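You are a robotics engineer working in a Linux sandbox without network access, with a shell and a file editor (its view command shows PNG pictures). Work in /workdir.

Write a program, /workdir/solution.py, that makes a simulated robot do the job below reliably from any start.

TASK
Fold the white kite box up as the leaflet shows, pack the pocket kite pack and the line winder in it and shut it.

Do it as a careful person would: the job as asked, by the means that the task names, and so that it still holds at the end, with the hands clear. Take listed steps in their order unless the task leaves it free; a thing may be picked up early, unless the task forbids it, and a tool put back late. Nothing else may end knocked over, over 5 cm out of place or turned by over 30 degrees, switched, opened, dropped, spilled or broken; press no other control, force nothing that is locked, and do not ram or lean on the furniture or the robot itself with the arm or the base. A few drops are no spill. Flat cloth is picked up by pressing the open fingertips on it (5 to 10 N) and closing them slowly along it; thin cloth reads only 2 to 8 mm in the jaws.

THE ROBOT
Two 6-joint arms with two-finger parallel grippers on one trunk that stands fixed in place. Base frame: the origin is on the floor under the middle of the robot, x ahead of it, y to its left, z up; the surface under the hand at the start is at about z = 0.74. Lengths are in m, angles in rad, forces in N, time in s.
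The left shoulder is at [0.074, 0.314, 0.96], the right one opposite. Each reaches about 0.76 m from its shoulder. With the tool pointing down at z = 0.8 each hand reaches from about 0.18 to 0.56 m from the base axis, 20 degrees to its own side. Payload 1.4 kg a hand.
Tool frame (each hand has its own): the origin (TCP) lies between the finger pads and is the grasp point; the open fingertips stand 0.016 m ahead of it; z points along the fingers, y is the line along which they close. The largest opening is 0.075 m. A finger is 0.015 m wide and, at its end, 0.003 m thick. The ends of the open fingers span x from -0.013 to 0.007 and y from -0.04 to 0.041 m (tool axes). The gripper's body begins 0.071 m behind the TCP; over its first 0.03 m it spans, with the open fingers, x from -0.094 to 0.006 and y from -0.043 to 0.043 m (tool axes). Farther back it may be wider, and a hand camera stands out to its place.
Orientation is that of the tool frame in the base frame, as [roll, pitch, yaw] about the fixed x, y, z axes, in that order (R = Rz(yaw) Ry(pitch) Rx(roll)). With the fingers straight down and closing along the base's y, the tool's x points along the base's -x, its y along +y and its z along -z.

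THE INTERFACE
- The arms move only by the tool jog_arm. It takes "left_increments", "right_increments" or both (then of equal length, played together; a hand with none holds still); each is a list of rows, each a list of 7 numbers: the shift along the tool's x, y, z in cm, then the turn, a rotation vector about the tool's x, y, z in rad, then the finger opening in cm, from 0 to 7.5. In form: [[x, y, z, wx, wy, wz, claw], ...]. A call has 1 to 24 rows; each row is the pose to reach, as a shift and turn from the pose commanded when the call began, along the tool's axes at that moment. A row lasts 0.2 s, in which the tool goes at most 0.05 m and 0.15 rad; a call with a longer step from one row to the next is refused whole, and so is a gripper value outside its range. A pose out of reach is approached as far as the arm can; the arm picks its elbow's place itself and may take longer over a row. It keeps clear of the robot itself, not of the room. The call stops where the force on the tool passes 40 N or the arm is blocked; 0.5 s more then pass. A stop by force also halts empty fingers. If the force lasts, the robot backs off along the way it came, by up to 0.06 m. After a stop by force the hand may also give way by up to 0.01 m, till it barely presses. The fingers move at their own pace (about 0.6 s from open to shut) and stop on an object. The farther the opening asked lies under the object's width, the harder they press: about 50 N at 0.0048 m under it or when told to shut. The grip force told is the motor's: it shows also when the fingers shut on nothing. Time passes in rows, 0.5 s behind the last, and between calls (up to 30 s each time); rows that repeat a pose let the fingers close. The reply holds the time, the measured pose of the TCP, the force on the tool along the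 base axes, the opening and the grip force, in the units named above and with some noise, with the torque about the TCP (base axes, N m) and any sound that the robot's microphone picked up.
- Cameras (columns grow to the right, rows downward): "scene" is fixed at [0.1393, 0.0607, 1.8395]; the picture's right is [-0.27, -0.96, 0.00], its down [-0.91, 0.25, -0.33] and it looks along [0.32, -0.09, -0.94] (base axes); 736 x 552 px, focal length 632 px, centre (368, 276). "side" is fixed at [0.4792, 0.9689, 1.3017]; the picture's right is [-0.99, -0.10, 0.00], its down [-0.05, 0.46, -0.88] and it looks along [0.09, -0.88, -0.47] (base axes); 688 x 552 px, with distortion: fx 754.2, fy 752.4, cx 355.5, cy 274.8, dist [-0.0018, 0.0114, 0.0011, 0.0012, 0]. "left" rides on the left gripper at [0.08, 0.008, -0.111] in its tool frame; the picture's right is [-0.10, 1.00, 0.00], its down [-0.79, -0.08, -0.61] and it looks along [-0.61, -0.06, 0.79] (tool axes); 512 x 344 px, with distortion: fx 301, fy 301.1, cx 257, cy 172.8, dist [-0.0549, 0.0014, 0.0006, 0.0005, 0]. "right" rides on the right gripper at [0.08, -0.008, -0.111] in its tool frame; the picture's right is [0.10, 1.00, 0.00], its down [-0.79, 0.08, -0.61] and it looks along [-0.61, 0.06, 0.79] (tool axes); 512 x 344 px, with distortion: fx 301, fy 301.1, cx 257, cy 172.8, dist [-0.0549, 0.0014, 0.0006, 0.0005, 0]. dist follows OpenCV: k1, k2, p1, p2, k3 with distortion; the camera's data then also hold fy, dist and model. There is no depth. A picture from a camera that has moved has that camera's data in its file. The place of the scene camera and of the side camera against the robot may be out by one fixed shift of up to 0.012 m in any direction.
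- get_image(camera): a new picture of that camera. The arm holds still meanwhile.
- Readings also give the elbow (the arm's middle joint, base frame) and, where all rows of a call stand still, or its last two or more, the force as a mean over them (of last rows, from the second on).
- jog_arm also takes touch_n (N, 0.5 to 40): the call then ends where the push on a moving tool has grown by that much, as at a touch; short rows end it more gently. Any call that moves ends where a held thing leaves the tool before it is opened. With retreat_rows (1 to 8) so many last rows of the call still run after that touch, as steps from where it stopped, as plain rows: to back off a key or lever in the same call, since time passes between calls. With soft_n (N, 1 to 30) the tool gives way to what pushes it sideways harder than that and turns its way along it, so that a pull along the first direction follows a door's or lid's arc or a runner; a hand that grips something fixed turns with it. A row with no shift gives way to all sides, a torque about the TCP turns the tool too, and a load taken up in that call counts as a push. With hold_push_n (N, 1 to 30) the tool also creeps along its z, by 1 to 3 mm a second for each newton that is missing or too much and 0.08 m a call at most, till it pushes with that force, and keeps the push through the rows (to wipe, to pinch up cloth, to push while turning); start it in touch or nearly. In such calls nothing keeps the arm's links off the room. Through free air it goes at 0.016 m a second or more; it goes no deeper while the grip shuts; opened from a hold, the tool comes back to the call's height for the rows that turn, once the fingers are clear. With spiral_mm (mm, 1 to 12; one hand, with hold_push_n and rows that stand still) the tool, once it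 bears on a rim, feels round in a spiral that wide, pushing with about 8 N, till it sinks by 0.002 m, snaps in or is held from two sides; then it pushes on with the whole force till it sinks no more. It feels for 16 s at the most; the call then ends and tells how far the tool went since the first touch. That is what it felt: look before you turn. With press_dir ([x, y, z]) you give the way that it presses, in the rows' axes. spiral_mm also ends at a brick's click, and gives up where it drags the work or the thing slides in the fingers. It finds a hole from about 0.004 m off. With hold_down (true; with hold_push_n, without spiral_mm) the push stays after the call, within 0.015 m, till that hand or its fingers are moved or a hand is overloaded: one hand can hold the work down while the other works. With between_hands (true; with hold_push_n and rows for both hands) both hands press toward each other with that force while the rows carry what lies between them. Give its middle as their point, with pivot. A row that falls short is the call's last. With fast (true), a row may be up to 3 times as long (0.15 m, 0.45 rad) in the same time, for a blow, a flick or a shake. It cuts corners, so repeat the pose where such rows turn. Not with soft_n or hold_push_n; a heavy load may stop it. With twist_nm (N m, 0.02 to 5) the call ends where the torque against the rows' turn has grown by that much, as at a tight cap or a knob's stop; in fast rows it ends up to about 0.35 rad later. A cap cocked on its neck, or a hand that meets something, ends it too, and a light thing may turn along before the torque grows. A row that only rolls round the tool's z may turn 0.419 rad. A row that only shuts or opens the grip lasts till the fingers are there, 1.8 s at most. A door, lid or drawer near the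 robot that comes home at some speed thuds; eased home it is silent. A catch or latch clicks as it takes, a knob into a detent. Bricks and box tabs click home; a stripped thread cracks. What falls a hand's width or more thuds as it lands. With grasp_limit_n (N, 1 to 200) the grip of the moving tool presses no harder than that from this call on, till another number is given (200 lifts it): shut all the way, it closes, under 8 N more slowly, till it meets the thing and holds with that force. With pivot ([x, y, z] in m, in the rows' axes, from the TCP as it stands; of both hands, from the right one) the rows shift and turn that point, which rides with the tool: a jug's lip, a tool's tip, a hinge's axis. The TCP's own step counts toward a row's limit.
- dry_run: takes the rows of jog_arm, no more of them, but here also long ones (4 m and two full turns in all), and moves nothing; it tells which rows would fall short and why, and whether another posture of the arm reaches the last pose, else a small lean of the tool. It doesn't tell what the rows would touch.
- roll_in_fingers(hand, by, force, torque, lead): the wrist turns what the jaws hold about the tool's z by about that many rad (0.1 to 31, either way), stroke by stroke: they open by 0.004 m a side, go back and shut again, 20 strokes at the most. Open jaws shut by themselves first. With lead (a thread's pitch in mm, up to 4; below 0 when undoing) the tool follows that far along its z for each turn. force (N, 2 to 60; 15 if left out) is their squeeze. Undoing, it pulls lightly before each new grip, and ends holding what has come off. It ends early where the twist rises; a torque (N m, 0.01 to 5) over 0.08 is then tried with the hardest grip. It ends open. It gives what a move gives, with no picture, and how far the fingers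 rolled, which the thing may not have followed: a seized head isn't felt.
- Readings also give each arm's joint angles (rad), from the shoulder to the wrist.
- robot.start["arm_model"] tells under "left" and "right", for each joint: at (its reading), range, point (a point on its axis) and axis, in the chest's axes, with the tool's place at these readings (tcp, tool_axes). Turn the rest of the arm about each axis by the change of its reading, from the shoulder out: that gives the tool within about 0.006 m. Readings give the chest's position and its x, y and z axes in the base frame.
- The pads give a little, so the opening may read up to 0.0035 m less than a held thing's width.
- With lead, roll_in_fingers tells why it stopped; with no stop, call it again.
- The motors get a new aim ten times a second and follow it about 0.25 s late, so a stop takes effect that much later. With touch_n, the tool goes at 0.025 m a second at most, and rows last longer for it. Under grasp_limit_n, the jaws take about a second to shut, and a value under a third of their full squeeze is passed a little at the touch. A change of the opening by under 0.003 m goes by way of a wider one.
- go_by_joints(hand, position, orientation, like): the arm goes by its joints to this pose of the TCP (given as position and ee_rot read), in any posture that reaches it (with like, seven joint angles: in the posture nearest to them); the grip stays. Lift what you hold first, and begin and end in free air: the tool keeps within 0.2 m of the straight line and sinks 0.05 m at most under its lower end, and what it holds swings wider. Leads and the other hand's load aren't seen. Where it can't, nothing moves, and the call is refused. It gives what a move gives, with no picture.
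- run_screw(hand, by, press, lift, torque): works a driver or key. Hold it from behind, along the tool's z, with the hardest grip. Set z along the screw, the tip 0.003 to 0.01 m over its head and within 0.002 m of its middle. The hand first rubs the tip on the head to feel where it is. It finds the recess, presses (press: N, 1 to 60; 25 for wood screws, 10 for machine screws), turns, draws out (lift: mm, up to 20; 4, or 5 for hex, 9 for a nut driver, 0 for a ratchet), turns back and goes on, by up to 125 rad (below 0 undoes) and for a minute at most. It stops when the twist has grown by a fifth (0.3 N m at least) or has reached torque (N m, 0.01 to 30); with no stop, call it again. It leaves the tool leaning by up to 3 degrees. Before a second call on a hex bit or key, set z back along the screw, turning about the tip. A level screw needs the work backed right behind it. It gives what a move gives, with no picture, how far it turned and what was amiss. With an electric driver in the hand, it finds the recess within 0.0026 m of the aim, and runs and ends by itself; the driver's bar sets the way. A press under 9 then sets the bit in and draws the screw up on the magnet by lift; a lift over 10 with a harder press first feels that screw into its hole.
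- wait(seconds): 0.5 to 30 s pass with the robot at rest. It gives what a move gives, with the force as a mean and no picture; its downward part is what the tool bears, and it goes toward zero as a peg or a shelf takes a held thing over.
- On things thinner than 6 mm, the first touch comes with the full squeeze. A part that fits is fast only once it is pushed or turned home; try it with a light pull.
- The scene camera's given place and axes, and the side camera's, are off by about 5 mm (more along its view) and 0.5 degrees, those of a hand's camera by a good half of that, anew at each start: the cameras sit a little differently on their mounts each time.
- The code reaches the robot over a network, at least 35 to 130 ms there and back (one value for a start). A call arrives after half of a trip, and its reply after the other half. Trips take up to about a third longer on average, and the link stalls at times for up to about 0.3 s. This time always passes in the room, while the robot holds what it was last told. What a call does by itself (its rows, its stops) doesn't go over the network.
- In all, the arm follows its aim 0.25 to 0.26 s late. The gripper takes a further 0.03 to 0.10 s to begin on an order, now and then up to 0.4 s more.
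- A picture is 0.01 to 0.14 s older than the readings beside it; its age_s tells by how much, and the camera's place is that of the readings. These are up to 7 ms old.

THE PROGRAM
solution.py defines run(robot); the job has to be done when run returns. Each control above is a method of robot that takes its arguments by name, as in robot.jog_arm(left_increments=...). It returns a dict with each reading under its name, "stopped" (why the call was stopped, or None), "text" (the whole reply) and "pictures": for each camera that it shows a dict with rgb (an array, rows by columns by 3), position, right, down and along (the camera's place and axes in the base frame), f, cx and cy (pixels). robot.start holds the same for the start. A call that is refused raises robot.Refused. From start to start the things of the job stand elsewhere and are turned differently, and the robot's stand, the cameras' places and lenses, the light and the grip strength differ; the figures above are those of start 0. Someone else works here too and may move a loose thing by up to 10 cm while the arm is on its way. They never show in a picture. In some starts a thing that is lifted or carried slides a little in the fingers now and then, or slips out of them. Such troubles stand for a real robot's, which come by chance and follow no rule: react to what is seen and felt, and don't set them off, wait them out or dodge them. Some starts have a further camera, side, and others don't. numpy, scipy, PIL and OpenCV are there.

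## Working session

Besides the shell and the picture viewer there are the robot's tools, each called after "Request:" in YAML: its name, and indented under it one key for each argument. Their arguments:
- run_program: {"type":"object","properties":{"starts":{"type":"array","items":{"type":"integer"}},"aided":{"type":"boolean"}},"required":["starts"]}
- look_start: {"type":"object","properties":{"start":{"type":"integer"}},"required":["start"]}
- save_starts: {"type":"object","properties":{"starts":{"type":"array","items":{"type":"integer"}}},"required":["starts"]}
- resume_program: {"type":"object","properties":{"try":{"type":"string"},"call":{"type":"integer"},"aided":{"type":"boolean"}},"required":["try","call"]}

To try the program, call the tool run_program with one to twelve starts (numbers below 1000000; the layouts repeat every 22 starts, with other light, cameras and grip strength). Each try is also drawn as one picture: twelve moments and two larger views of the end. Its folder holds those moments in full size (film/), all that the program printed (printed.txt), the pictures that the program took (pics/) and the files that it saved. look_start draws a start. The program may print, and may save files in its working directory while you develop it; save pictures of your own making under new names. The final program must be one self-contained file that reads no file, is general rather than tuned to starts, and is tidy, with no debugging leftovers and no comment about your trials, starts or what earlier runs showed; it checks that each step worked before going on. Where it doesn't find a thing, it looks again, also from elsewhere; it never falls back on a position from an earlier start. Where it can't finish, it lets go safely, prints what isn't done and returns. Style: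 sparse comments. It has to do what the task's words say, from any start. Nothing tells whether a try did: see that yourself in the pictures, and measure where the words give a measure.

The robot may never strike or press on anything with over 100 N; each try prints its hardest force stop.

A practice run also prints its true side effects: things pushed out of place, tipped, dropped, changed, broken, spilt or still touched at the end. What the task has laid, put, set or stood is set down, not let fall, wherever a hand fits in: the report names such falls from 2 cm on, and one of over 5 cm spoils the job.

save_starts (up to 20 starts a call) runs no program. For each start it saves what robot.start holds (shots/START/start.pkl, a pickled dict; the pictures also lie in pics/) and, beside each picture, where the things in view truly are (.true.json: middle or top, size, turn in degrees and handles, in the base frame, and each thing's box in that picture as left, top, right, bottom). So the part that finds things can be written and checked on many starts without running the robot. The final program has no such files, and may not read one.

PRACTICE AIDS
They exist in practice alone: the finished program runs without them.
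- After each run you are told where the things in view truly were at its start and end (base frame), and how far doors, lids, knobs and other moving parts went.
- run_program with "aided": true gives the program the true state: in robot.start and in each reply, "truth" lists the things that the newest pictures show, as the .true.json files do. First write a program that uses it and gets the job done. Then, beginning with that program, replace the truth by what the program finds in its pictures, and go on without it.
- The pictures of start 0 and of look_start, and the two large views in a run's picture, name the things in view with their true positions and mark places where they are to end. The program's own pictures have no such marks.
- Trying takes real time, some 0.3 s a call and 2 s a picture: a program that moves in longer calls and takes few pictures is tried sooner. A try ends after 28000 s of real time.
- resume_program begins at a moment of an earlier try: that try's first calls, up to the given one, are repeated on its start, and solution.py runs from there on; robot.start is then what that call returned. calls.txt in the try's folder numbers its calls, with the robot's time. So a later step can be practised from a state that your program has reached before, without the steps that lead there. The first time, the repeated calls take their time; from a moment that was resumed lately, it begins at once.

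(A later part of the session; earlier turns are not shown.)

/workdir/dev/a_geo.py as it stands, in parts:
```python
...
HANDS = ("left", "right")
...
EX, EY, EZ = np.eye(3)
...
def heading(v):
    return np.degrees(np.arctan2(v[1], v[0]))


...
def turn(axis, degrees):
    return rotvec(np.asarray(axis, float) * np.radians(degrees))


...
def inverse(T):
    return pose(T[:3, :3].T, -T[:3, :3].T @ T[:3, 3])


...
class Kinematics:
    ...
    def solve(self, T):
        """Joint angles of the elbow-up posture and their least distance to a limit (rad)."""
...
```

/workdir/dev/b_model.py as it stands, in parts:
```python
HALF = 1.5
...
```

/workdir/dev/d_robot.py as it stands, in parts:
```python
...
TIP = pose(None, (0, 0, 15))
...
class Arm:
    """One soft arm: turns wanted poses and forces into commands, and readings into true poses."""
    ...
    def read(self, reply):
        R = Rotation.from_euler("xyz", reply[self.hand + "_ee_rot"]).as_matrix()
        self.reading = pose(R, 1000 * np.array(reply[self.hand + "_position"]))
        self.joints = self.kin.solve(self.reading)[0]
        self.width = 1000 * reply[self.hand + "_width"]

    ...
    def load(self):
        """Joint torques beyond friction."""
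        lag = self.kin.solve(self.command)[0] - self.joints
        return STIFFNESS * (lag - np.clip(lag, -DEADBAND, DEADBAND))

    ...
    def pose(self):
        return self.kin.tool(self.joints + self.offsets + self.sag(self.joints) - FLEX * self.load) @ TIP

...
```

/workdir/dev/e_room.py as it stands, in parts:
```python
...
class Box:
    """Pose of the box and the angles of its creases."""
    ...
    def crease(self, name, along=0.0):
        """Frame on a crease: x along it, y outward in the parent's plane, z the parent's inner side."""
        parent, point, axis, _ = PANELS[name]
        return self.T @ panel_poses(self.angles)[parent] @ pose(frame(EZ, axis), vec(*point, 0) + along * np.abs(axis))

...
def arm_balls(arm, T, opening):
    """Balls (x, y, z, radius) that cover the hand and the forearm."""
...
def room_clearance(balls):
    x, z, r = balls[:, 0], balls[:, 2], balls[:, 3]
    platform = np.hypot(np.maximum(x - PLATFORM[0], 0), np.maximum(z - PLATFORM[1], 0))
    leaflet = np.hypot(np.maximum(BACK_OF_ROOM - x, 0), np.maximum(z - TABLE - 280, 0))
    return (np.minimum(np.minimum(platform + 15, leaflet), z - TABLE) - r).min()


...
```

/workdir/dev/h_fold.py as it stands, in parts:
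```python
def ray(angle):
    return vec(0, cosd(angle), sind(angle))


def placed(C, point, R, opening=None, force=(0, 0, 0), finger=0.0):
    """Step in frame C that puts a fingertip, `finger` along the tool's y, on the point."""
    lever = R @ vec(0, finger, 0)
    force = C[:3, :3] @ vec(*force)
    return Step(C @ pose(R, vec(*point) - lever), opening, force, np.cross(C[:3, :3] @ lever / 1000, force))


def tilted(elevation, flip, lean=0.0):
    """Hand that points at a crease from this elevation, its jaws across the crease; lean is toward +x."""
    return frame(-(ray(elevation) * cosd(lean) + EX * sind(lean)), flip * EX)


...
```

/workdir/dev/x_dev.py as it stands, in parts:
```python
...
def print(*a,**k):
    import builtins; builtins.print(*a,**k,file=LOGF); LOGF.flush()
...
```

```bash
cd /workdir/dev && cat a_geo.py b_model.py c_fit.py
```

```text
import numpy as np
import cv2
from scipy.spatial.transform import Rotation

# Lengths are in mm. Box frame: u along the box, v toward the lid, z up from the table.
HANDS = ("left", "right")
SIDE = {"left": 1, "right": -1}
EX, EY, EZ = np.eye(3)


def vec(*a):
    return np.array(a, float)


def unit(v):
    v = np.asarray(v, float)
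    return v / np.linalg.norm(v)


def wrap(a):
    return (a + 180.0) % 360.0 - 180.0


def sind(a):
    return np.sin(np.radians(a))


def cosd(a):
    return np.cos(np.radians(a))


def heading(v):
    return np.degrees(np.arctan2(v[1], v[0]))


def rotvec(v):
    return cv2.Rodrigues(np.asarray(v, float))[0]


def turn(axis, degrees):
    return rotvec(np.asarray(axis, float) * np.radians(degrees))


def log_rot(R):
    return Rotation.from_matrix(R).as_rotvec()


def pose(R=None, p=(0, 0, 0)):
    T = np.eye(4)
    if R is not None:
        T[:3, :3] = R
    T[:3, 3] = p
    return T


def inverse(T):
    return pose(T[:3, :3].T, -T[:3, :3].T @ T[:3, 3])


def apply(T, points):
    return np.asarray(points, float) @ T[:3, :3].T + T[:3, 3]


def about(point, axis, degrees):
    R = turn(axis, degrees)
    return pose(R, point - R @ point)


def blend(A, B, s):
    R = A[:3, :3] @ rotvec(s * log_rot(A[:3, :3].T @ B[:3, :3]))
    return pose(R, A[:3, 3] + s * (B[:3, 3] - A[:3, 3]))


def frame(z, x):
    z = unit(z)
    x = np.asarray(x, float)
    x = unit(x - z * (x @ z))
    return np.column_stack([x, np.cross(z, x), z])


class Kinematics:
    """Forward and inverse kinematics of one arm, from robot.start["arm_model"]."""
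    JOINTS = [0, 1, 3, 4, 5, 6]

    def __init__(self, start, hand):
        model = start["arm_model"][hand]
        chest = 1000 * np.array(start["chest position"])
        self.side = SIDE[hand]
        self.range = np.array(model["range"])[self.JOINTS]
        self.points, self.axes = [], []
        T = np.eye(4)
        for j in self.JOINTS:
            point, axis = 1000 * np.array(model["point"][j]) + chest, unit(model["axis"][j])
            self.points.append(apply(T, point))
            self.axes.append(np.round(T[:3, :3] @ axis))
            T = T @ about(point, axis, -np.degrees(model["at"][j]))
        home = T @ pose(np.array(model["tool_axes"]).T, 1000 * np.array(model["tcp"]) + chest)
        self.home = pose(np.round(home[:3, :3]), home[:3, 3])
        self.wrist = vec(self.points[5][0], self.points[4][1], self.points[4][2])
        self.wrist_in_tool = apply(inverse(self.home), self.wrist)

    def links(self, q):
        T, out = np.eye(4), []
        for point, axis, angle in zip(self.points, self.axes, q):
            T = T @ about(point, axis, np.degrees(angle))
            out.append(T)
        return out

    def tool(self, q):
        return self.links(q)[-1] @ self.home

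    def solve(self, T):
        """Joint angles of the elbow-up posture and their least distance to a limit (rad)."""
        base, shoulder, elbow, pitch = self.points[:4]
        w = apply(T, self.wrist_in_tool) - vec(base[0], base[1], shoulder[2])
        yaw = np.arctan2(w[1], w[0])
        R = rotvec(-yaw * EZ) @ T[:3, :3]
        q5 = np.arccos(np.clip(-self.side * R[1, 2], -1, 1))
        slope = np.arctan2(R[0, 2], R[2, 2]) % (2 * np.pi)
        rest = (rotvec(slope * EY) @ rotvec(q5 * self.axes[4])).T @ R @ self.home[:3, :3].T
        q6 = np.arctan2(rest[0, 2], rest[0, 0])
        upper, fore, last = elbow - shoulder, pitch - elbow, self.wrist[2] - pitch[2]
        r = np.hypot(w[0], w[1]) - (shoulder[0] - base[0]) - last * np.sin(slope)
        h = w[2] - last * np.cos(slope)
        a, b = upper[2], np.hypot(fore[0], fore[2])
        c = (r * r + h * h - a * a - b * b) / (2 * a * b)
        bend = np.arccos(np.clip(c, -1, 1))
        q2 = np.arctan2(r, h) - np.arctan2(b * np.sin(bend), a + b * np.cos(bend))
        q3 = bend - np.arctan2(fore[0], fore[2])
        q = vec(yaw * self.axes[0][2], q2, q3, slope - q2 - q3, q5, q6)
        stretch = bend - 0.25 if c < 1 else -0.25 - (c - 1)
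        return q, min(np.min(q - self.range[:, 0]), np.min(self.range[:, 1] - q), stretch)


class Picture:
    def __init__(self, data):
        self.rgb = np.asarray(data["rgb"], np.uint8)
        R = frame(data["along"], data["right"])
        self.T = pose(R, 1000 * np.array(data["position"]))
        self.f = vec(data["f"], data.get("fy", data["f"]))
        self.centre = vec(data["cx"], data["cy"]) - 0.5
        self.dist = np.array(data.get("dist", np.zeros(5)), float)
        self.size = self.rgb.shape[1::-1]

    def pixels(self, local):
        """Pixels of points given in the camera's own frame."""
        xy = local[..., :2] / np.maximum(local[..., 2:], 1.0)
        k1, k2, p1, p2, k3 = self.dist
        x, y = xy[..., 0], xy[..., 1]
        r2 = np.minimum(x * x + y * y, 2.0)
        gain = 1 + r2 * (k1 + r2 * (k2 + r2 * k3))
        out = np.stack([x * gain + 2 * p1 * x * y + p2 * (r2 + 2 * x * x),
                        y * gain + p1 * (r2 + 2 * y * y) + 2 * p2 * x * y], -1)
        return out * self.f + self.centre

    def project(self, points, T=None):
        return self.pixels(apply(inverse(self.T if T is None else T), points))

    def rays(self, pixels):
        K = np.array([[self.f[0], 0, self.centre[0]], [0, self.f[1], self.centre[1]], [0, 0, 1]])
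        xy = cv2.undistortPoints(np.asarray(pixels, float).reshape(-1, 1, 2), K, self.dist)[:, 0]
        return np.column_stack([xy, np.ones(len(xy))])

    def on_plane(self, pixels, z, T=None):
        T = self.T if T is None else T
        d = self.rays(pixels) @ T[:3, :3].T
        return T[:3, 3] + d * ((z - T[2, 3]) / d[:, 2:])


HALF = 1.5
TABLE = 740.0


def mirrored(half):
    return half + [(-u, v) for u, v in reversed(half)]


def make_panels():
    """name: (parent, point on the crease, crease axis, outline in the flat blank)."""
    notch = [(7.8, -107.5), (11, -115.3)]
    corner = [(76, 225), (76, 254), (74, 263), (69, 271), (62, 275.3), (55, 276.5)]
    panels = {
        "base": (None, None, None, mirrored([(93.3, -56.5), (93.3, 56.5)])),
        "front": ("base", (0, -56.5), -EX, mirrored([(2, -104.4)] + notch + [(90, -115.3), (90, -56.5)])),
        "back": ("base", (0, 56.5), EX, mirrored([(90, 56.5), (90, 115.4)])),
        "lid": ("back", (0, 115.4), EX, mirrored([(82, 115.4), (82, 225)])),
        "tuck": ("lid", (0, 225), EX, mirrored(corner)),
    }
    ear = [(90, 59.5), (138, 59.5), (141.7, 63), (141.7, 97), (116.5, 111), (90, 113.6)]
    wing = [(82, 117.2), (90, 119), (103, 127.5), (115, 141), (131.3, 165), (131.3, 200), (82, 217)]
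    for s in (1, -1):
        for name, parent, u, outline in (
                ("front ear", "front", 90, [(u, -v) for u, v in ear]),
                ("back ear", "back", 90, ear),
                ("wing", "lid", 82, wing),
                ("outer", "base", 93.3, [(93.3, -57.7), (152.3, -57.7), (152.3, 57.7), (93.3, 57.7)]),
                ("top", ("outer", s), 152.3, [(152.3, -54.3), (159.1, -54.3), (159.1, 54.3), (152.3, 54.3)]),
                ("inner", ("top", s), 159.1, [(159.1, -54), (215.5, -50.5), (215.5, 50.5), (159.1, 54)])):
            panels[name, s] = (parent, (s * u, 0), -s * EY, [(s * a, b) for a, b in outline])
    return panels


PANELS = make_panels()
NAMES = list(PANELS)
OUTLINES = [np.array(PANELS[n][3], float) for n in NAMES]
SLOTS = [np.array([(s * u, t * v) for u, v in ((84, 18), (88.3, 18), (88.3, 41), (84, 41))])
         for s in (1, -1) for t in (1, -1)]


def panel_poses(angles):
    """Pose of each panel's mid-plane in the box frame; points keep their flat (u, v, 0)."""
    out = {"base": pose(None, (0, 0, HALF))}
    for name in NAMES[1:]:
        parent, point, axis, _ = PANELS[name]
        angle = angles.get(name, 0.0)
        out[name] = out[parent] @ about(vec(*point, 0), axis, angle) if angle else out[parent]
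    return out


def inside(outline, points):
    a, b = outline, np.roll(outline, -1, 0)
    x, y = points[:, :1], points[:, 1:2]
    dy = np.where(a[:, 1] == b[:, 1], 1e-9, b[:, 1] - a[:, 1])
    cross = ((a[:, 1] > y) != (b[:, 1] > y)) & (x < a[:, 0] + (y - a[:, 1]) * (b[:, 0] - a[:, 0]) / dy)
    return cross.sum(1) % 2 == 1


def make_rim(spacing=3.5):
    """Points along every panel's border: panel, place, outward normal, panel across a crease."""
    rows = []
    for i, outline in list(enumerate(OUTLINES)) + [(0, slot) for slot in SLOTS]:
        hole = outline is not OUTLINES[i]
        for a, b in zip(outline, np.roll(outline, -1, 0)):
            count = int(np.linalg.norm(b - a) / spacing)
            normal = unit([b[1] - a[1], a[0] - b[0]])
            if inside(outline, np.array([(a + b) / 2 + 0.2 * normal]))[0] != hole:
                normal = -normal
            for k in range(count):
                p = a + (b - a) * (k + 0.5) / count
                across = [j for j, o in enumerate(OUTLINES) if j != i and inside(o, np.array([p + 0.3 * normal]))[0]]
                rows.append((i, *p, *normal, across[0] if across else -1, hole))
    rows = np.array(rows)
    flat = np.zeros((len(rows), 1))
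    return (rows[:, 0].astype(int), np.hstack([rows[:, 1:3], flat]), np.hstack([rows[:, 3:5], flat]),
            rows[:, 5].astype(int), rows[:, 6] > 0)


RIM_PANEL, RIM_POINT, RIM_NORMAL, RIM_ACROSS, RIM_SLOT = make_rim()


def first_hit(poses, origin, points):
    """Panel that each ray from origin through points meets first, and where (1 = at the point)."""
    reach, which = np.full(len(points), np.inf), np.full(len(points), -1)
    for i, T in enumerate(poses):
        back = inverse(T)
        o = apply(back, origin)
        d = apply(back, points) - o
        t = (np.sign(o[2]) * HALF - o[2]) / np.where(np.abs(d[:, 2]) < 1e-6, 1e-6, d[:, 2])
        hit = (t > 0) & (t < reach) & inside(OUTLINES[i], o[:2] + t[:, None] * d[:, :2])
        reach[hit], which[hit] = t[hit], i
    return which, reach


def cuboid(xs, ys, zs):
    return np.array([(x, y, z) for x in xs for y in ys for z in zs], float)


def gripper_hulls(width):
    """Convex parts of the gripper in the tool frame."""
    tip, knee = cuboid((-7, 8), (0, 3), (15,)), cuboid((-30, 9), (0, 7.5), (-20,))
    bulge, root = cuboid((-58, 9), (0, 24), (-57,)), cuboid((-94, 9), (0, 24), (-76,))
    hulls = [cuboid((-94, 7), (-45, 45), (-70, -100))]
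    for s in (1, -1):
        for part in ((tip, knee), (knee, bulge), (bulge, root)):
            hulls.append((np.vstack(part) + vec(0, width / 2, 0)) * vec(1, s, 1))
    return hulls


def sample(image, pixels):
    shape = pixels.shape[:-1]
    grid = pixels.reshape(shape[0], -1, 2).astype(np.float32)
    return cv2.remap(image, grid, None, cv2.INTER_LINEAR, borderMode=cv2.BORDER_REPLICATE).reshape(shape)


def paint_hull(mask, picture, local):
    local = local[local[:, 2] > 15]
    if len(local) > 2:
        px = np.clip(picture.pixels(local), -3000, 3000).astype(np.int32)
        cv2.fillConvexPoly(mask, cv2.convexHull(px), 1)


def colour_maps(picture):
    """Adds the maps that the fits use: brightness, and card (+1) against wood (-1)."""
    rgb = cv2.GaussianBlur(picture.rgb.astype(np.float32), (0, 0), 0.7)
    r, g, b = cv2.split(rgb)
    ratio = (b + 2) / (r + 2)
    bright = b > 0.45 * np.percentile(b, 97)
    picture.blue = np.log(b + 25)
    picture.wood = (ratio < 0.66) & (g > 0.5 * r) & (g < 0.93 * r) & (g > b * 1.15) & (r > 45)
    picture.card = (ratio > 0.72) & (np.abs(g - (r + b) / 2) < 0.08 * g) & bright
    picture.hidden = np.zeros(b.shape, np.uint8)
```

```bash
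cd /workdir/dev && cat d_robot.py e_room.py
```

```text
STIFFNESS = vec(78, 78, 78, 12, 11, 11)
DEADBAND = np.radians([0.24, 0.7, 0.42, 0.4, 0.42, 0.41])
FLEX = np.radians([0.1, 0.04, 0.22, 0.6, 0.7, 0.7])
TIP = pose(None, (0, 0, 15))


class Trouble(Exception):
    pass


class Step:
    """Pose of the point between the fingertips, opening, and the force that the hand is to exert there."""

    def __init__(self, T, opening=None, force=(0, 0, 0), torque=(0, 0, 0)):
        self.T, self.opening, self.wrench = T, opening, np.r_[force, torque].astype(float)

    def toward(self, other, s):
        wrench = self.wrench + s * (other.wrench - self.wrench)
        return Step(blend(self.T, other.T, s), other.opening, wrench[:3], wrench[3:])


class Arm:
    """One soft arm: turns wanted poses and forces into commands, and readings into true poses."""

    def __init__(self, start, hand):
        self.hand, self.side = hand, SIDE[hand]
        self.kin = Kinematics(start, hand)
        self.offsets, self.lead = np.zeros(6), np.zeros(6)
        self.mount = np.eye(4)
        self.read(start)
        self.adopt()

    def read(self, reply):
        R = Rotation.from_euler("xyz", reply[self.hand + "_ee_rot"]).as_matrix()
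        self.reading = pose(R, 1000 * np.array(reply[self.hand + "_position"]))
        self.joints = self.kin.solve(self.reading)[0]
        self.width = 1000 * reply[self.hand + "_width"]

    def adopt(self):
        self.command, self.wanted = self.reading, self.joints
        self.aim = Step(self.pose, self.width)

    def jacobian(self, q):
        links = self.kin.links(q)
        tip = (links[-1] @ self.kin.home @ TIP)[:3, 3]
        axes = np.array([T[:3, :3] @ a for T, a in zip(links, self.kin.axes)])
        points = np.array([apply(T, p) for T, p in zip(links, self.kin.points)])
        return np.hstack([np.cross(axes, tip - points) / 1000, axes]).T

    def sag(self, q):
        kin, links = self.kin, self.kin.links(q)
        masses = ((1, 1.47, (kin.points[1] + kin.points[2]) / 2), (2, 0.98, (kin.points[2] + kin.points[3]) / 2),
                  (3, 0.47, kin.wrist - vec(20, 0, 20)), (4, 0.4, kin.wrist), (5, 0.7, apply(kin.home, (-40, 0, -90))))
        torque = np.zeros(6)
        for j in range(1, 5):
            moment = sum(m * (apply(links[i], c) - apply(links[j], kin.points[j])) for i, m, c in masses if i >= j)
            axis = links[j][:3, :3] @ kin.axes[j]
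            torque[j] = 0.00981 * (axis[1] * moment[0] - axis[0] * moment[1])
        return FLEX * torque

    @property
    def load(self):
        """Joint torques beyond friction."""
        lag = self.kin.solve(self.command)[0] - self.joints
        return STIFFNESS * (lag - np.clip(lag, -DEADBAND, DEADBAND))

    @property
    def force(self):
        return np.linalg.lstsq(self.jacobian(self.joints)[:3].T, self.load, rcond=None)[0]

    @property
    def pose(self):
        return self.kin.tool(self.joints + self.offsets + self.sag(self.joints) - FLEX * self.load) @ TIP

    def joints_for(self, T):
        q = self.kin.solve(T @ inverse(TIP))[0]
        return q - self.offsets - self.sag(q)

    def margin(self, T):
        true = self.kin.solve(T @ inverse(TIP))[1]
        return true if true < -0.05 else self.kin.solve(self.kin.tool(self.joints_for(T)))[1]

    def command_for(self, step):
        """Call in the order of the path: the command leads each joint by its friction."""
        q = self.joints_for(step.T)
        self.lead = np.clip(self.lead + 3 * (q - self.wanted), -DEADBAND, DEADBAND)
        self.wanted = q
        return self.kin.tool(q + self.lead + (self.jacobian(q).T @ step.wrench) * (1 / STIFFNESS + FLEX))


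class Rig:
    """Moves the hands along true poses."""

    def __init__(self, robot):
        self.robot = robot
        self.arms = {hand: Arm(robot.start, hand) for hand in HANDS}
        self.clicks = 0

    def note(self, reply):
        for arm in self.arms.values():
            arm.read(reply)
        self.reply = reply
        self.clicks += reply["text"].count("click")
        return reply

    def swing(self, arm, T):
        step = Step(T, arm.aim.opening)
        command = arm.command_for(step)
        angles = Rotation.from_matrix(command[:3, :3]).as_euler("xyz")
        self.note(self.robot.go_by_joints(hand=arm.hand, position=(command[:3, 3] / 1000).tolist(),
                                          orientation=angles.tolist()))
        arm.command, arm.aim = command, step

    def move(self, paths, speed=100.0, rest=0, **options):
        """paths: {arm: [Step, ...]}, played together. speed is in mm/s."""
        rows = {arm: [] for arm in paths}
        now = {arm: arm.aim for arm in paths}
        for i in range(max(len(path) for path in paths.values())):
            goal, count = {}, 1
            for arm, path in paths.items():
                a, b = now[arm], path[min(i, len(path) - 1)]
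                goal[arm] = b = Step(b.T, a.opening if b.opening is None else b.opening, b.wrench[:3], b.wrench[3:])
                D = inverse(a.T) @ b.T
                travel = np.linalg.norm(D[:3, 3]) + 2 * np.linalg.norm((b.wrench - a.wrench)[:3])
                count = max(count, travel / (0.2 * speed),
                            np.linalg.norm(log_rot(D[:3, :3])) / min(0.12, 0.04 + speed / 1000))
            count = int(np.ceil(count - 1e-3))
            for arm in paths:
                rows[arm] += [now[arm].toward(goal[arm], k / count) for k in range(1, count + 1)]
            now = goal
        for arm in paths:
            rows[arm] += rows[arm][-1:] * rest
            worst = min(arm.margin(step.T) for step in rows[arm])
            if worst < 0:
                print("out of reach", arm.hand, round(worst, 2))
        return self.play(rows, **options)

    def play(self, rows, **options):
        for first in range(0, len(next(iter(rows.values()))), 24):
            call, ends = dict(options), {}
            for arm, path in rows.items():
                back, call[arm.hand + "_increments"] = inverse(arm.command), []
                for step in path[first:first + 24]:
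                    ends[arm] = (arm.command_for(step), step)
                    D = back @ ends[arm][0]
                    row = [*(D[:3, 3] / 10), *log_rot(D[:3, :3]), np.clip(step.opening, 0, 75) / 10]
                    call[arm.hand + "_increments"].append([float(x) for x in row])
            reply = self.note(self.robot.jog_arm(**call))
            for arm in rows:
                arm.command, arm.aim = ends[arm]
            if reply["stopped"] or "out of reach" in reply["text"]:
                for arm in rows:
                    arm.adopt()
                return False
        return True


PLATFORM = vec(160, 945)
BACK_OF_ROOM = 675.0


class Box:
    """Pose of the box and the angles of its creases."""

    def __init__(self, T, angles=None):
        self.T, self.angles = T, dict(angles or {})

    def poses(self, **unused):
        return [self.T @ T for T in panel_poses(self.angles).values()]

    def angle(self, name):
        return self.angles.get(name, 0.0)

    def bent(self, changes):
        return Box(self.T, {**self.angles, **changes})

    def crease(self, name, along=0.0):
        """Frame on a crease: x along it, y outward in the parent's plane, z the parent's inner side."""
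        parent, point, axis, _ = PANELS[name]
        return self.T @ panel_poses(self.angles)[parent] @ pose(frame(EZ, axis), vec(*point, 0) + along * np.abs(axis))

    def corners(self):
        return np.vstack([apply(T, np.c_[o, np.zeros(len(o))]) for T, o in zip(self.poses(), OUTLINES)])

    def distance(self, points):
        best = np.full(len(points), np.inf)
        for T, outline in zip(self.poses(), OUTLINES):
            p = apply(inverse(T), points)
            edge = np.roll(outline, -1, 0) - outline
            d = p[:, None, :2] - outline
            d -= edge * np.clip((d * edge).sum(2) / (edge * edge).sum(1), 0, 1)[..., None]
            aside = np.where(inside(outline, p), 0, (d * d).sum(2).min(1))
            best = np.minimum(best, np.sqrt(aside + p[:, 2] ** 2) - HALF)
        return best


def arm_balls(arm, T, opening):
    """Balls (x, y, z, radius) that cover the hand and the forearm."""
    finger = ((0, 2, -5, 5), (-4, 3, -18, 9), (-9, 4, -34, 13), (-24, 4, -46, 13), (-10, 9, -62, 18), (-38, 9, -68, 18))
    balls = [(x, s * (opening / 2 + y), z, r) for x, y, z, r in finger for s in (1, -1)]
    balls += [(x, y, -105, 23) for x in (-74, -44, -14) for y in (-25, 25)]
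    balls += [(-44, 0, -145, 36), (-44, 0, -185, 40), (88, 0, -132, 32), (35, 0, -140, 16)]
    balls = np.array(balls, float)
    balls[:, :3] = apply(T, balls[:, :3])
    links = arm.kin.links(arm.kin.solve(T @ inverse(TIP))[0])
    elbow, pitch = (apply(links[j], arm.kin.points[j]) for j in (2, 3))
    return np.vstack([balls] + [np.r_[pitch + s * (elbow - pitch), 42] for s in np.linspace(0, 1, 5)])


def room_clearance(balls):
    x, z, r = balls[:, 0], balls[:, 2], balls[:, 3]
    platform = np.hypot(np.maximum(x - PLATFORM[0], 0), np.maximum(z - PLATFORM[1], 0))
    leaflet = np.hypot(np.maximum(BACK_OF_ROOM - x, 0), np.maximum(z - TABLE - 280, 0))
    return (np.minimum(np.minimum(platform + 15, leaflet), z - TABLE) - r).min()


def ball_gap(a, b):
    return (np.linalg.norm(a[:, None, :3] - b[:, :3], axis=2) - a[:, 3:] - b[:, 3]).min()


def raised(T, height):
    return pose(T[:3, :3], T[:3, 3] + height * EZ)


def backed(T, distance):
    return T @ pose(None, (0, 0, -distance))


class Pilot(Rig):
    """Takes a hand through free air, round the box, the things and the other arm."""

    def __init__(self, robot):
        super().__init__(robot)
        self.box = None
        self.things = {}

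    def other(self, arm):
        return self.arms["right" if arm.side > 0 else "left"]

    def clearance(self, arm, poses, opening):
        mate = self.other(arm)
        fixed = arm_balls(mate, mate.aim.T, mate.width)
        balls = np.vstack([arm_balls(arm, T, opening) for T in poses])
        gaps = [room_clearance(balls), ball_gap(balls, fixed) - 20]
        if self.box is not None:
            gaps.append((self.box.distance(balls[:, :3]) - balls[:, 3]).min())
        for T in self.things.values():
            gaps.append(ball_gap(balls, np.array([np.r_[apply(T, (x, 0, -8)), 30] for x in (-45, -15, 15, 45)])))
        return min(gaps)

    def joint_line(self, arm, A, B):
        a, b = (arm.kin.solve(T @ inverse(TIP))[0] for T in (A, B))
        count = int(max(np.abs(b - a).max() / 0.11, np.linalg.norm(B[:3, 3] - A[:3, 3]) / 35)) + 1
        return [arm.kin.tool(a + (b - a) * k / count) @ TIP for k in range(1, count + 1)]

    def rest_pose(self, arm):
        return pose(frame(-EZ, -EX), (330, 340 * arm.side, TABLE + 190))

    def route(self, arm, goal, opening):
        start, best = arm.aim.T, None
        rest = self.rest_pose(arm)
        need = min(18, self.clearance(arm, [start], opening) - 2, self.clearance(arm, [goal], opening) - 2)
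        options = [[]] + [[raised(start, a), raised(goal, b)] for a, b in ((40, 40), (90, 0), (0, 90), (90, 90), (150, 150))]
        options += [[backed(start, a), backed(goal, b)] for a, b in ((60, 0), (0, 60), (60, 60))]
        options += [[out, rest, into] for out in (start, raised(start, 70), backed(start, 70))
                    for into in (goal, raised(goal, 70), backed(goal, 70))]
        for vias in options:
            if min([arm.margin(T) for T in vias], default=1) < 0.03:
                continue
            ends = [start] + vias + [goal]
            path = [T for A, B in zip(ends, ends[1:]) if not np.allclose(A, B) for T in self.joint_line(arm, A, B)]
            gap = self.clearance(arm, path or [goal], opening)
            if gap >= need:
                return path
            if best is None or gap > best[0]:
                best = (gap, path)
        if best[0] < min(need, 0) - 8:
            raise Trouble(f"no free way for the {arm.hand} hand")
        return best[1]

    def travel(self, arm, goal, opening=None, speed=200.0):
        if arm.margin(goal) < 0:
            raise Trouble(f"a pose is out of the {arm.hand} hand's reach")
        opening = arm.aim.opening if opening is None else opening
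        for _ in range(3):
            path = self.route(arm, goal, max(opening, arm.width)) or [goal]
            if self.move({arm: [Step(T, opening) for T in path]}, speed):
                return
            self.move({arm: [Step(raised(arm.aim.T, 15))]})
        raise Trouble(f"the {arm.hand} hand is held up on its way")

    def park(self, *arms):
        for arm in arms or self.arms.values():
            self.travel(arm, self.rest_pose(arm))
```

```bash
cd /workdir/dev && cat h_fold.py x_dev.py e1.py mk.sh log.sh t_scan.py
```

```text
def ray(angle):
    return vec(0, cosd(angle), sind(angle))


def placed(C, point, R, opening=None, force=(0, 0, 0), finger=0.0):
    """Step in frame C that puts a fingertip, `finger` along the tool's y, on the point."""
    lever = R @ vec(0, finger, 0)
    force = C[:3, :3] @ vec(*force)
    return Step(C @ pose(R, vec(*point) - lever), opening, force, np.cross(C[:3, :3] @ lever / 1000, force))


def tilted(elevation, flip, lean=0.0):
    """Hand that points at a crease from this elevation, its jaws across the crease; lean is toward +x."""
    return frame(-(ray(elevation) * cosd(lean) + EX * sind(lean)), flip * EX)


def least_margin(arm, steps):
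    return min(arm.margin(step.T) for step in steps)


class Folder(Pilot):
    """The strokes that raise and fold panels."""

    def best_flip(self, arm, make):
        margins = {flip: least_margin(arm, make(flip)) for flip in (1, -1)}
        flip = max(margins, key=margins.get)
        if margins[flip] < 0:
            raise Trouble(f"a stroke is out of the {arm.hand} hand's reach")
        return flip

    def scoop(self, arm, C, length, inset=10.0, top=55.0, press=21.0):
        """Raises a flat panel: one fingertip presses behind the crease, the other takes the panel's edge."""
        wide = min(75.0, length + inset + 7)

        def step(flip, angle, span, opening, height=0.0, inner=0.0, outer=0.0, back=inset):
            made = placed(C, (0, -back, HALF + height), tilted(90 + angle, flip), opening, (0, 0, -inner), flip * span / 2)
            made.wrench += placed(C, (0, 0, 0), tilted(90 + angle, flip), 0, (0, 0, -outer), -flip * span / 2).wrench
            return made

        def arc(flip):
            steps = []
            for angle in np.linspace(0, top, 8)[1:]:
                back = inset * (1 - 0.7 * angle / top)
                edge = length * ray(angle) + back * EY
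                steps.append(step(flip, heading(edge[1:]), np.linalg.norm(edge), 0, inner=press, back=back))
            return steps

        flip = self.best_flip(arm, lambda flip: [step(flip, 0, wide, 0, 40)] + arc(flip))
        self.travel(arm, step(flip, -2.5, wide, wide, 40).T, wide)
        self.move({arm: [step(flip, -2.5, wide, wide, 9)]})
        self.move({arm: [step(flip, -3, wide, wide), step(flip, -3, wide, wide, inner=press, outer=3)]}, 28)
        self.move({arm: [step(flip, -3, length + inset, 0, inner=press, outer=2)]}, 25, rest=5, grasp_limit_n=15)
        self.move({arm: arc(flip)}, 100)
        held = arm.width > length - 9
        if held:
            self.note(self.robot.wait(seconds=4))
        lean = heading((length * ray(top))[1:] + (0.3 * inset, 0))
        self.move({arm: [step(flip, lean, 75, 75, inner=6, back=5), step(flip, lean, 75, 75, 14, back=5)]}, 70)
        self.move({arm: [step(flip, lean - 10, 75, 75, 65, back=0)]})
        return held

    def pinch_fold(self, arm, C, start, end, radius=34.0, lean=0.0):
        """Pinches a raised panel and turns it about its crease."""
        def step(flip, angle, opening, radius=radius, push=0.0):
            return placed(C, radius * ray(angle), tilted(angle, flip, lean), opening, -push * ray(angle))

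        first, free = max(start, 42), 0.68 * (end - 17)
        flip = self.best_flip(arm, lambda flip: [step(flip, a, 0) for a in np.linspace(first, end, 5)])
        self.travel(arm, step(flip, first, 55, radius + 50).T, 55)
        self.move({arm: [step(flip, first, 55)]}, 70)
        self.move({arm: [step(flip, first, 0)]}, rest=5, grasp_limit_n=35)
        if arm.width > 0.5:
            self.move({arm: [step(flip, a, 0, push=2) for a in np.linspace(first, end, 12)]}, 80)
            self.note(self.robot.wait(seconds=5))
            self.move({arm: [step(flip, a, 0) for a in np.linspace(end, free, 6)]}, 80)
        else:
            free = first
        self.move({arm: [step(flip, free, 40)]}, rest=2)
        self.move({arm: [step(flip, free, 40, radius + 55)]})

    def hold(self, arm, T, press=14.0):
        self.travel(arm, raised(T, 45), 0)
        self.move({arm: [Step(raised(T, 7))]})
        self.move({arm: [Step(T), Step(T, 0, -press * EZ)]}, 28)

    def unhold(self, arm, height=70.0):
        T = arm.aim.T
        self.move({arm: [Step(T), Step(raised(T, height))]})

    def push_back_wall(self, arm, along, end):
        C = self.box.crease("back", along)
        track = [(235, 3, 40, 0), (190, 4, 40, 0), (190, 25, 40, 0.5), (175, 45, 40, 1), (140, 58, 40, 1), (90, 58, 38, 1.5),
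                 (44, 55, 38, 3)] + [(42, a, np.interp(a, (60, 140), (38, 82)), 3) for a in np.linspace(70, end, 6)]

        def steps(flip):
            return [placed(C, r * ray(a) + 4 * ray(a - 90) * (a > 10), tilted(e, flip), 0, f * ray(a + 90)) for r, a, e, f in track]

        path = steps(self.best_flip(arm, steps))
        self.travel(arm, backed(path[0].T, 30), 0)
        self.move({arm: path[:7]}, 80)
        self.probe("under")
        self.move({arm: path[7:]}, 40)
        self.probe("pushed")
        self.note(self.robot.wait(seconds=5))
        self.move({arm: path[:7:-1] + [Step(path[7].T), Step(backed(path[7].T, 60))]}, 70)

    def drag_plan(self, goal):
        """Two points of the blank on which the hands can slide it as far toward the goal as possible."""
        spots = [(u, v) for u in (-190, -125, 125, 190) for v in (-30, 30)]
        spots += [(u, v) for u in (-60, 60) for v in (-88, 0, 88, 145, 200)] + [(0, 250)]
        now = self.box.T
        whole = abs(wrap(heading(goal[:3, 0]) - heading(now[:3, 0])))
        for share in min(1, 48 / max(whole, 1)) * vec(1, 0.7, 0.45, 0.25):
            stages = [blend(now, goal, s) for s in np.linspace(0, share, 5)]
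            for T in stages[1:]:
                T[0, 3] -= max(0, Box(T).corners()[:, 0].max() - BACK_OF_ROOM + 12)
            choices = {}
            for arm in self.arms.values():
                choices[arm] = []
                for spot in spots:
                    track = [self.pointing(arm, apply(T, (*spot, 3))) for T in stages]
                    if min(T[0, 3] for T in track) > 325 and min(arm.margin(T) for T in track[::2]) > 0.2:
                        choices[arm].append((track, spot))
            best = None
            for a, p in choices[self.arms["left"]]:
                for b, q in choices[self.arms["right"]]:
                    apart = min(A[1, 3] - B[1, 3] for A, B in zip(a, b))
                    score = min(np.hypot(p[0] - q[0], p[1] - q[1]), 300) + 0.3 * apart
                    if apart > 140 and (best is None or score > best[0]):
                        best = (score, dict(zip(self.arms.values(), (a, b))))
            if best:
                return best[1]
        raise Trouble("the hands find no hold to slide the blank")

    def pointing(self, arm, point):
        """Hand over a point of the table, leaning back toward its shoulder where the point is far."""
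        out = vec(point[0] - arm.kin.points[0][0], point[1] - arm.kin.points[0][1], 0)
        lean = np.interp(np.linalg.norm(out), (420, 640), (0, 40))
        return pose(frame(unit(out) * sind(lean) - EZ * cosd(lean), -EX), point)

    def drag(self, goal, press=7.0):
        tracks = self.drag_plan(goal)
        if any(ball_gap(arm_balls(arm, raised(track[0], 40), 0), arm_balls(self.other(arm), self.other(arm).aim.T, 0)) < 60
               for arm, track in tracks.items()):
            self.park()
        for arm, track in tracks.items():
            self.travel(arm, raised(track[0], 40), 0)
        self.move({arm: [Step(raised(track[0], 8))] for arm, track in tracks.items()})
        self.move({arm: [Step(track[0]), Step(track[0], 0, -press * EZ)] for arm, track in tracks.items()}, 28)
        self.move({arm: [Step(B, 0, press * (0.5 * unit(B[:3, 3] - A[:3, 3] + 0.01 * EX) - EZ)) for A, B in zip(track, track[1:])]
                   for arm, track in tracks.items()}, 55)
        self.move({arm: [Step(track[-1], 0, -0.5 * press * EZ), Step(raised(track[-1], 50))] for arm, track in tracks.items()})

import pickle, os, sys
np.set_printoptions(precision=1,suppress=True,linewidth=160)
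LOGF=open('log.txt','w')
def print(*a,**k):
    import builtins; builtins.print(*a,**k,file=LOGF); LOGF.flush()
NCALL=[0]
class Counting:
    def __init__(s,r): s.r=r; s.start=r.start; s.Refused=r.Refused
    def __getattr__(s,n):
        def f(**k):
            NCALL[0]+=1; return getattr(s.r,n)(**k)
        return f
_note=Rig.note
def note(self,reply):
    ex=[l[:200] for l in reply['text'].split('\n') if l and not l.startswith(('left_','right_','time','chest','stops so','left joints','right joints'))]
    if ex: print('  NOTE',NCALL[0],ex)
    return _note(self,reply)
Rig.note=note
LONG={'front wall':'front','back wall':'back','lid':'lid','tuck flap':'tuck'}
for _s,_n in ((1,'right'),(-1,'left')):
    for _k,_v in {'front ear':'front ear','back ear':'back ear','lid wing':'wing','outer wall':'outer','wall top':'top','inner wall':'inner'}.items(): LONG[f'{_n} {_k}']=(_v,_s)
def short(n): return n if isinstance(n,str) else ''.join(w[0] for w in n[0].split())+'+-'[n[1]<0]
def fmt(box): return f"{box.T[:2,3].round().tolist()} {heading(box.T[:3,0]):.0f} "+' '.join(f'{short(k)}={box.angles[k]:.0f}' for k in NAMES if abs(box.angle(k))>1.5)
def truth(self,cams=('scene',),tag=''):
    for c in cams:
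        for x in self.robot.get_image(camera=c).get('truth') or []:
            n=x['name']
            if n=='white kite box':
                self.box=Box(pose(turn(EZ,x['yaw']),(x['centre'][0]*1000,x['centre'][1]*1000,740)),self.box.angles if self.box else {})
                if x['tilt']>1: tag+=f" tilt {x['tilt']}"
            elif n[15:] in LONG: self.box.angles[LONG[n[15:]]]=x['now']
            elif n in('pocket kite pack','line winder'): self.things[n]=pose(turn(EZ,x['yaw']),1000*np.array(x['centre']))
    print(NCALL[0],tag,fmt(self.box))
def probe(self,tag):
    truth(self,('scene','side'),tag)
    for a in self.arms.values():
        if a.aim.T[2,3]<900: show(a,self.box.T,'     ')
Pilot.probe=probe
def show(arm,B,tag=''):
    t=lambda T: (inverse(B)@T)[:3,3]
    print(tag,arm.hand[0],'tip',t(arm.pose),'aim',t(arm.aim.T),'F',B[:3,:3].T@arm.force,'w',round(arm.width,1))
CAL={11:{'left':[-1.66,-.88,-.51,-.1,-2.75,2.38],'right':[.06,.5,-2.6,1.7,1.87,-4.4]},17:{'left':[.1,-.75,-.54,-.84,.46,.24],'right':[.15,.2,-1.7,.9,1.9,.82]}}
def setup(robot,cls,n=11,at=0,angles=None):
    robot=Counting(robot); NCALL[0]=at
    if 'arm_model' not in robot.start or 'left_position' not in robot.start:
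        now=robot.wait(seconds=.5); robot.start={**pickle.load(open(f'/workdir/shots/{n}/start.pkl','rb')),**now}
    rig=cls(robot); L,R=rig.arms['left'],rig.arms['right']
    for a in (L,R):
        a.offsets=np.radians(CAL[n][a.hand]); a.adopt(); rig.swing(a,raised(a.pose,5))
    if angles: rig.box=Box(np.eye(4),angles)
    truth(rig,('scene','side'))
    return rig,L,R
def run(robot):
    job,L,R=setup(robot,Folder)
    goal=pose(turn(EZ,180),(420,110,740))
    for i in range(6):
        D=inverse(goal)@job.box.T
        if np.linalg.norm(D[:2,3])<15 and abs(heading(D[:3,0]))<5: break
        job.drag(goal); truth(job,tag='dragged')
    job.park(); truth(job,tag='A')
    print(job.scoop(L,job.box.crease('front',45),58.8)); job.probe('scooped')
    job.pinch_fold(L,job.box.crease('front',45),22,152); job.probe('front')
    print(job.scoop(L,job.box.crease('back',103),56)); job.probe('scooped')
    job.hold(L,job.box.T@pose(frame((0,sind(25),-cosd(25)),EX),(30,-15,3))); job.probe('hold')
    job.push_back_wall(R,30,138); job.unhold(L); job.park(); job.probe('back')
#!/bin/bash
cd /workdir/dev; cat [a-w]_*.py > /dev/null; cat $(ls [a-s]_*.py) x_dev.py $1 > ../solution.py; python3 -m py_compile ../solution.py; date
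#!/bin/bash
d=$(ls -d /workdir/runs/* | sort -t/ -k4 -n | tail -${2:-1}); for r in $d; do echo == $r; cut -c1-220 $r/log.txt | tail -${1:-40}; done
import pickle,sys
for f in ('a_geo','b_model','d_robot'): exec(open(f'/workdir/dev/{f}.py').read())
np.set_printoptions(precision=1,suppress=True,linewidth=170)
st=pickle.load(open('/workdir/shots/11/start.pkl','rb'))
ARM={h:Arm(st,h) for h in HANDS}
print(ARM['left'].kin.range.round(2).T.tolist(), np.array(ARM['left'].kin.points).round(), ARM['left'].kin.wrist_in_tool)
def crease(B,name):
    _,p,axis,_=PANELS[name]
    return B@pose(frame(EZ,axis),vec(*p,HALF))
def pinch(C,th,r,s,beta,flip):
    d=vec(0,cosd(th),sind(th))
    return C@pose(frame(-(d*cosd(beta)+EX*sind(beta)),flip*EX),s*EX+r*d)
k=ARM['left'].kin
def marg(T): return k.solve(T@inverse(TIP))[1]
if __name__=='__main__':
  for name,gen in (('back cam-in',lambda B,sg:[pinch(crease(B,'back'),t,33,sg*128,sg*22,-sg) for t in (42,65,90,115,140)]),
                 ('back cam-out',lambda B,sg:[pinch(crease(B,'back'),t,33,sg*128,sg*47,sg) for t in (42,65,90,115,140)])):
    res=[]
    for x in range(350,480,30):
      for y in range(-150,320,40):
        for yaw in range(-180,180,10):
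          for sg in (1,-1):
            Ts=gen(pose(turn(EZ,yaw),(x,y,740)),sg)
            wx=min(apply(T,(0,0,-200))[0] for T in Ts)
            res.append((round(min(marg(T) for T in Ts),2),x,y,yaw,sg,round(wx)))
    res.sort(reverse=True); print(name)
    for x in range(350,480,30): print([r for r in res if r[1]==x][:4])
```

View /workdir/start0/pics/000_scene.png

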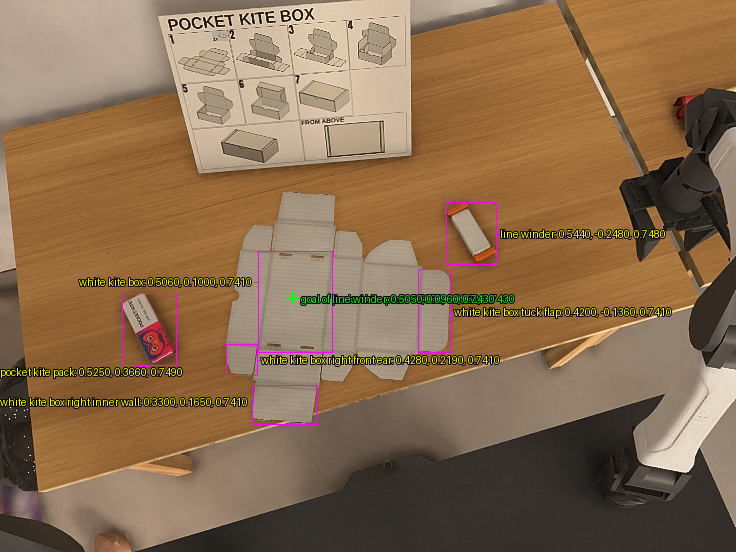

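```bash
cd /workdir/dev && cat > t_lib.py <<'E'
import pickle,sys,glob
for f in sorted(glob.glob('/workdir/dev/[a-s]_*.py')): exec(open(f).read())
np.set_printoptions(precision=2,suppress=True,linewidth=170)
st=pickle.load(open('/workdir/shots/11/start.pkl','rb'))
class Fake: start=st
ARM={h:Arm(st,h) for h in HANDS}
L,R=ARM['left'],ARM['right']
def marg(arm,T): return arm.kin.solve(T@inverse(TIP))[1]
def why(arm,T):
    q,m=arm.kin.solve(T@inverse(TIP)); return np.degrees(q).round(),round(m,2)
def box(x,y,yaw,**k): return Box(pose(turn(EZ,yaw),(x,y,740)),k)
E
cat > /tmp/a.py <<'E'
exec(open('/workdir/dev/t_lib.py').read())
print(np.degrees(L.kin.range).round().T, np.array(L.kin.points).round(), L.kin.wrist_in_tool)
b=box(413,109,-176); C=b.crease('front',45)
print(C)
for flip in (1,-1):
  for e in (90,120,140): print(flip,e,why(L,placed(C,(0,0,30),tilted(e,flip)).T))
E
python3 /tmp/a.py
```

```text
[[-148.  -88.    2.  -88.    2. -118.]
 [ 173.  118.  175.   88.  178.  118.]] [[  60.  300.  919.]
 [  80.  300.  960.]
 [  80.  300. 1224.]
 [  20.  300. 1469.]
 [ -20.  300. 1543.]
 [  20.  265. 1543.]] [ -44.07    0.06 -166.28]
[[  1.    -0.07   0.   364.17]
 [  0.07   1.     0.   162.22]
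 [  0.     0.     1.   741.5 ]
 [  0.     0.     0.     1.  ]]
1 90 (array([  28.,   22.,  127.,   31.,   90., -148.]), np.float64(-0.52))
1 120 (array([  41.,   40.,  104.,   58.,  111., -131.]), np.float64(-0.23))
1 140 (array([  46.,   58.,   85.,   80.,  119., -118.]), np.float64(-0.01))
-1 90 (array([ 21.,  35., 105.,  40.,  90.,  25.]), np.float64(0.84))
-1 120 (array([ 32.,  51.,  83.,  65., 114.,  40.]), np.float64(0.4))
-1 140 (array([ 37.,  70.,  59.,  90., 125.,  54.]), np.float64(-0.03))
```

```bash
cat > /tmp/a.py <<'E'
exec(open('/workdir/dev/t_lib.py').read())
def scoop(C,length,flip,top=52,inset=10):
    out=[]
    for angle in (0,top/2,top):
        back=inset*(1-.7*angle/top); edge=length*ray(angle)+back*EY
        out.append(placed(C,(0,-back,HALF),tilted(90+heading(edge[1:]),flip),finger=flip*np.linalg.norm(edge)/2).T)
    return out
def pinch(C,flip,lean): return [placed(C,34*ray(a),tilted(a,flip,lean)).T for a in (42,95,150)]
def push(C,flip): return [placed(C,r*ray(a),tilted(e,flip)).T for r,a,e in ((235,3,40),(175,45,40),(44,55,38),(42,138,82))]
def ok(arm,Ts):
    m=min(marg(arm,T) for T in Ts)
    if m>0 and min(room_clearance(arm_balls(arm,T,0)[12:]) for T in Ts)<0: return -.01
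    return m
def best(opts): return max(opts,key=lambda o:o[0])
res=[]
for x in (380,410,440):
  for y in (0,50,100,150,200):
    for yaw in (-150,-165,180,165,150,135):
      b=box(x,y,yaw)
      a=best([(round(ok(arm,scoop(b.crease('front',s),58.8,f)),2),arm.hand[0],s,f) for arm in (L,R) for s in (-45,45) for f in (1,-1)])
      p=best([(round(ok(arm,pinch(b.crease('front',s),f,l)),2),arm.hand[0],s,f,l) for arm in (L,R) for s in (-30,30) for f in (1,-1) for l in (-20,0,20)])
      c=best([(round(ok(arm,scoop(b.crease('back',s),56,f)),2),arm.hand[0],s,f) for arm in (L,R) for s in (-103,103) for f in (1,-1)])
      d=best([(round(ok(arm,push(b.crease('back',s),f)),2),arm.hand[0],s,f) for arm in (R,) for s in (-30,30) for f in (1,-1)])
      res.append((min(a[0],p[0],c[0],d[0]),x,y,yaw,a,p,c,d))
res.sort(reverse=True)
for r in res[:25]: print(str(r).replace('np.float64',''))
E
time python3 /tmp/a.py
```

```text
((0.45), 440, 50, 150, ((0.47), 'l', 45, -1), ((0.46), 'l', -30, -1, -20), ((0.67), 'l', 103, 1), ((0.45), 'r', -30, 1))
((0.37), 410, 100, 165, ((0.37), 'l', 45, -1), ((0.49), 'l', 30, -1, -20), ((0.68), 'l', 103, 1), ((0.54), 'r', 30, 1))
((0.32), 440, 100, 165, ((0.32), 'l', 45, -1), ((0.48), 'l', 30, -1, -20), ((0.67), 'l', 103, 1), ((0.38), 'r', 30, 1))
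((0.3), 380, 150, 180, ((0.34), 'l', 45, -1), ((0.32), 'l', 30, -1, -20), ((0.59), 'l', 103, 1), ((0.3), 'r', 30, 1))
((0.24), 440, 100, 150, ((0.67), 'l', 45, -1), ((0.47), 'l', -30, -1, -20), ((0.7), 'l', 103, 1), ((0.24), 'r', -30, 1))
((0.18), 410, 150, 165, ((0.58), 'l', 45, -1), ((0.47), 'l', 30, -1, -20), ((0.67), 'l', 103, 1), ((0.18), 'r', 30, 1))
((0.17), 440, 0, 150, ((0.17), 'l', 45, -1), ((0.46), 'l', 30, -1, -20), ((0.67), 'l', 103, 1), ((0.59), 'r', -30, 1))
((0.14), 410, 50, 165, ((0.14), 'l', 45, -1), ((0.26), 'l', 30, -1, -20), ((0.7), 'l', 103, 1), ((0.65), 'r', 30, 1))
((0.07), 380, 100, 180, ((0.16), 'l', 45, -1), ((0.07), 'l', 30, -1, -20), ((0.63), 'l', 103, 1), ((0.65), 'r', 30, 1))
((0.06), 440, 50, 165, ((0.06), 'l', 45, -1), ((0.26), 'l', 30, -1, -20), ((0.69), 'l', 103, 1), ((0.66), 'r', 30, 1))
((0.04), 410, 100, 180, ((0.09), 'l', 45, -1), ((0.04), 'l', 30, -1, -20), ((0.76), 'l', 103, 1), ((0.49), 'r', 30, 1))
((-0.0), 410, 150, 150, ((0.67), 'l', 45, -1), ((0.48), 'l', -30, -1, -20), ((0.73), 'l', 103, 1), ((-0.0), 'r', -30, -1))
(-0.01, 440, 150, 150, ((0.67), 'l', 45, -1), ((0.48), 'l', 30, -1, -20), ((0.62), 'l', 103, 1), (-0.01, 'r', -30, -1))
(-0.01, 440, 100, 135, ((0.68), 'l', 45, -1), ((0.05), 'l', 30, -1, -20), ((0.37), 'l', 103, 1), (-0.01, 'r', 30, -1))
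(-0.01, 440, 0, 135, ((0.49), 'l', 45, -1), ((0.22), 'l', 30, -1, -20), ((0.46), 'l', 103, 1), (-0.01, 'r', -30, 1))
(-0.01, 410, 150, 135, ((0.69), 'l', 45, -1), ((0.11), 'l', 30, -1, -20), ((0.41), 'l', 103, 1), (-0.01, 'r', -30, -1))
(-0.01, 410, 100, 150, ((0.68), 'l', 45, -1), ((0.46), 'l', -30, -1, -20), ((0.69), 'l', 103, 1), (-0.01, 'r', -30, 1))
(-0.01, 410, 100, 135, ((0.67), 'l', 45, -1), ((0.26), 'l', 30, -1, -20), ((0.48), 'l', 103, 1), (-0.01, 'r', 30, -1))
(-0.01, 410, 50, 150, ((0.5), 'l', 45, -1), ((0.46), 'l', 30, -1, -20), ((0.67), 'l', 103, 1), (-0.01, 'r', -30, 1))
(-0.01, 410, 0, 150, ((0.24), 'l', 45, -1), ((0.46), 'l', 30, -1, -20), ((0.67), 'l', 103, 1), (-0.01, 'r', -30, 1))
(-0.01, 380, 200, 165, ((0.7), 'l', 45, -1), ((0.46), 'l', 30, -1, -20), ((0.5), 'l', -103, 1), (-0.01, 'r', 30, -1))
(-0.01, 380, 200, 135, ((0.72), 'l', 45, -1), ((0.11), 'l', 30, -1, -20), ((0.43), 'l', 103, 1), (-0.01, 'r', -30, 1))
((-0.01), 380, 150, 165, ((0.61), 'l', 45, -1), ((0.49), 'l', 30, -1, -20), ((0.3), 'l', -103, 1), ((-0.01), 'r', -30, 1))
(-0.01, 380, 150, 150, ((0.67), 'l', -45, -1), ((0.47), 'l', -30, -1, -20), ((0.17), 'l', -103, 1), (-0.01, 'r', -30, 1))
(-0.01, 380, 150, 135, ((0.68), 'l', 45, -1), ((0.25), 'l', 30, -1, -20), ((0.51), 'l', 103, 1), (-0.01, 'r', -30, -1))
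real	0m4.040s
user	0m4.171s
sys	0m0.064s
```

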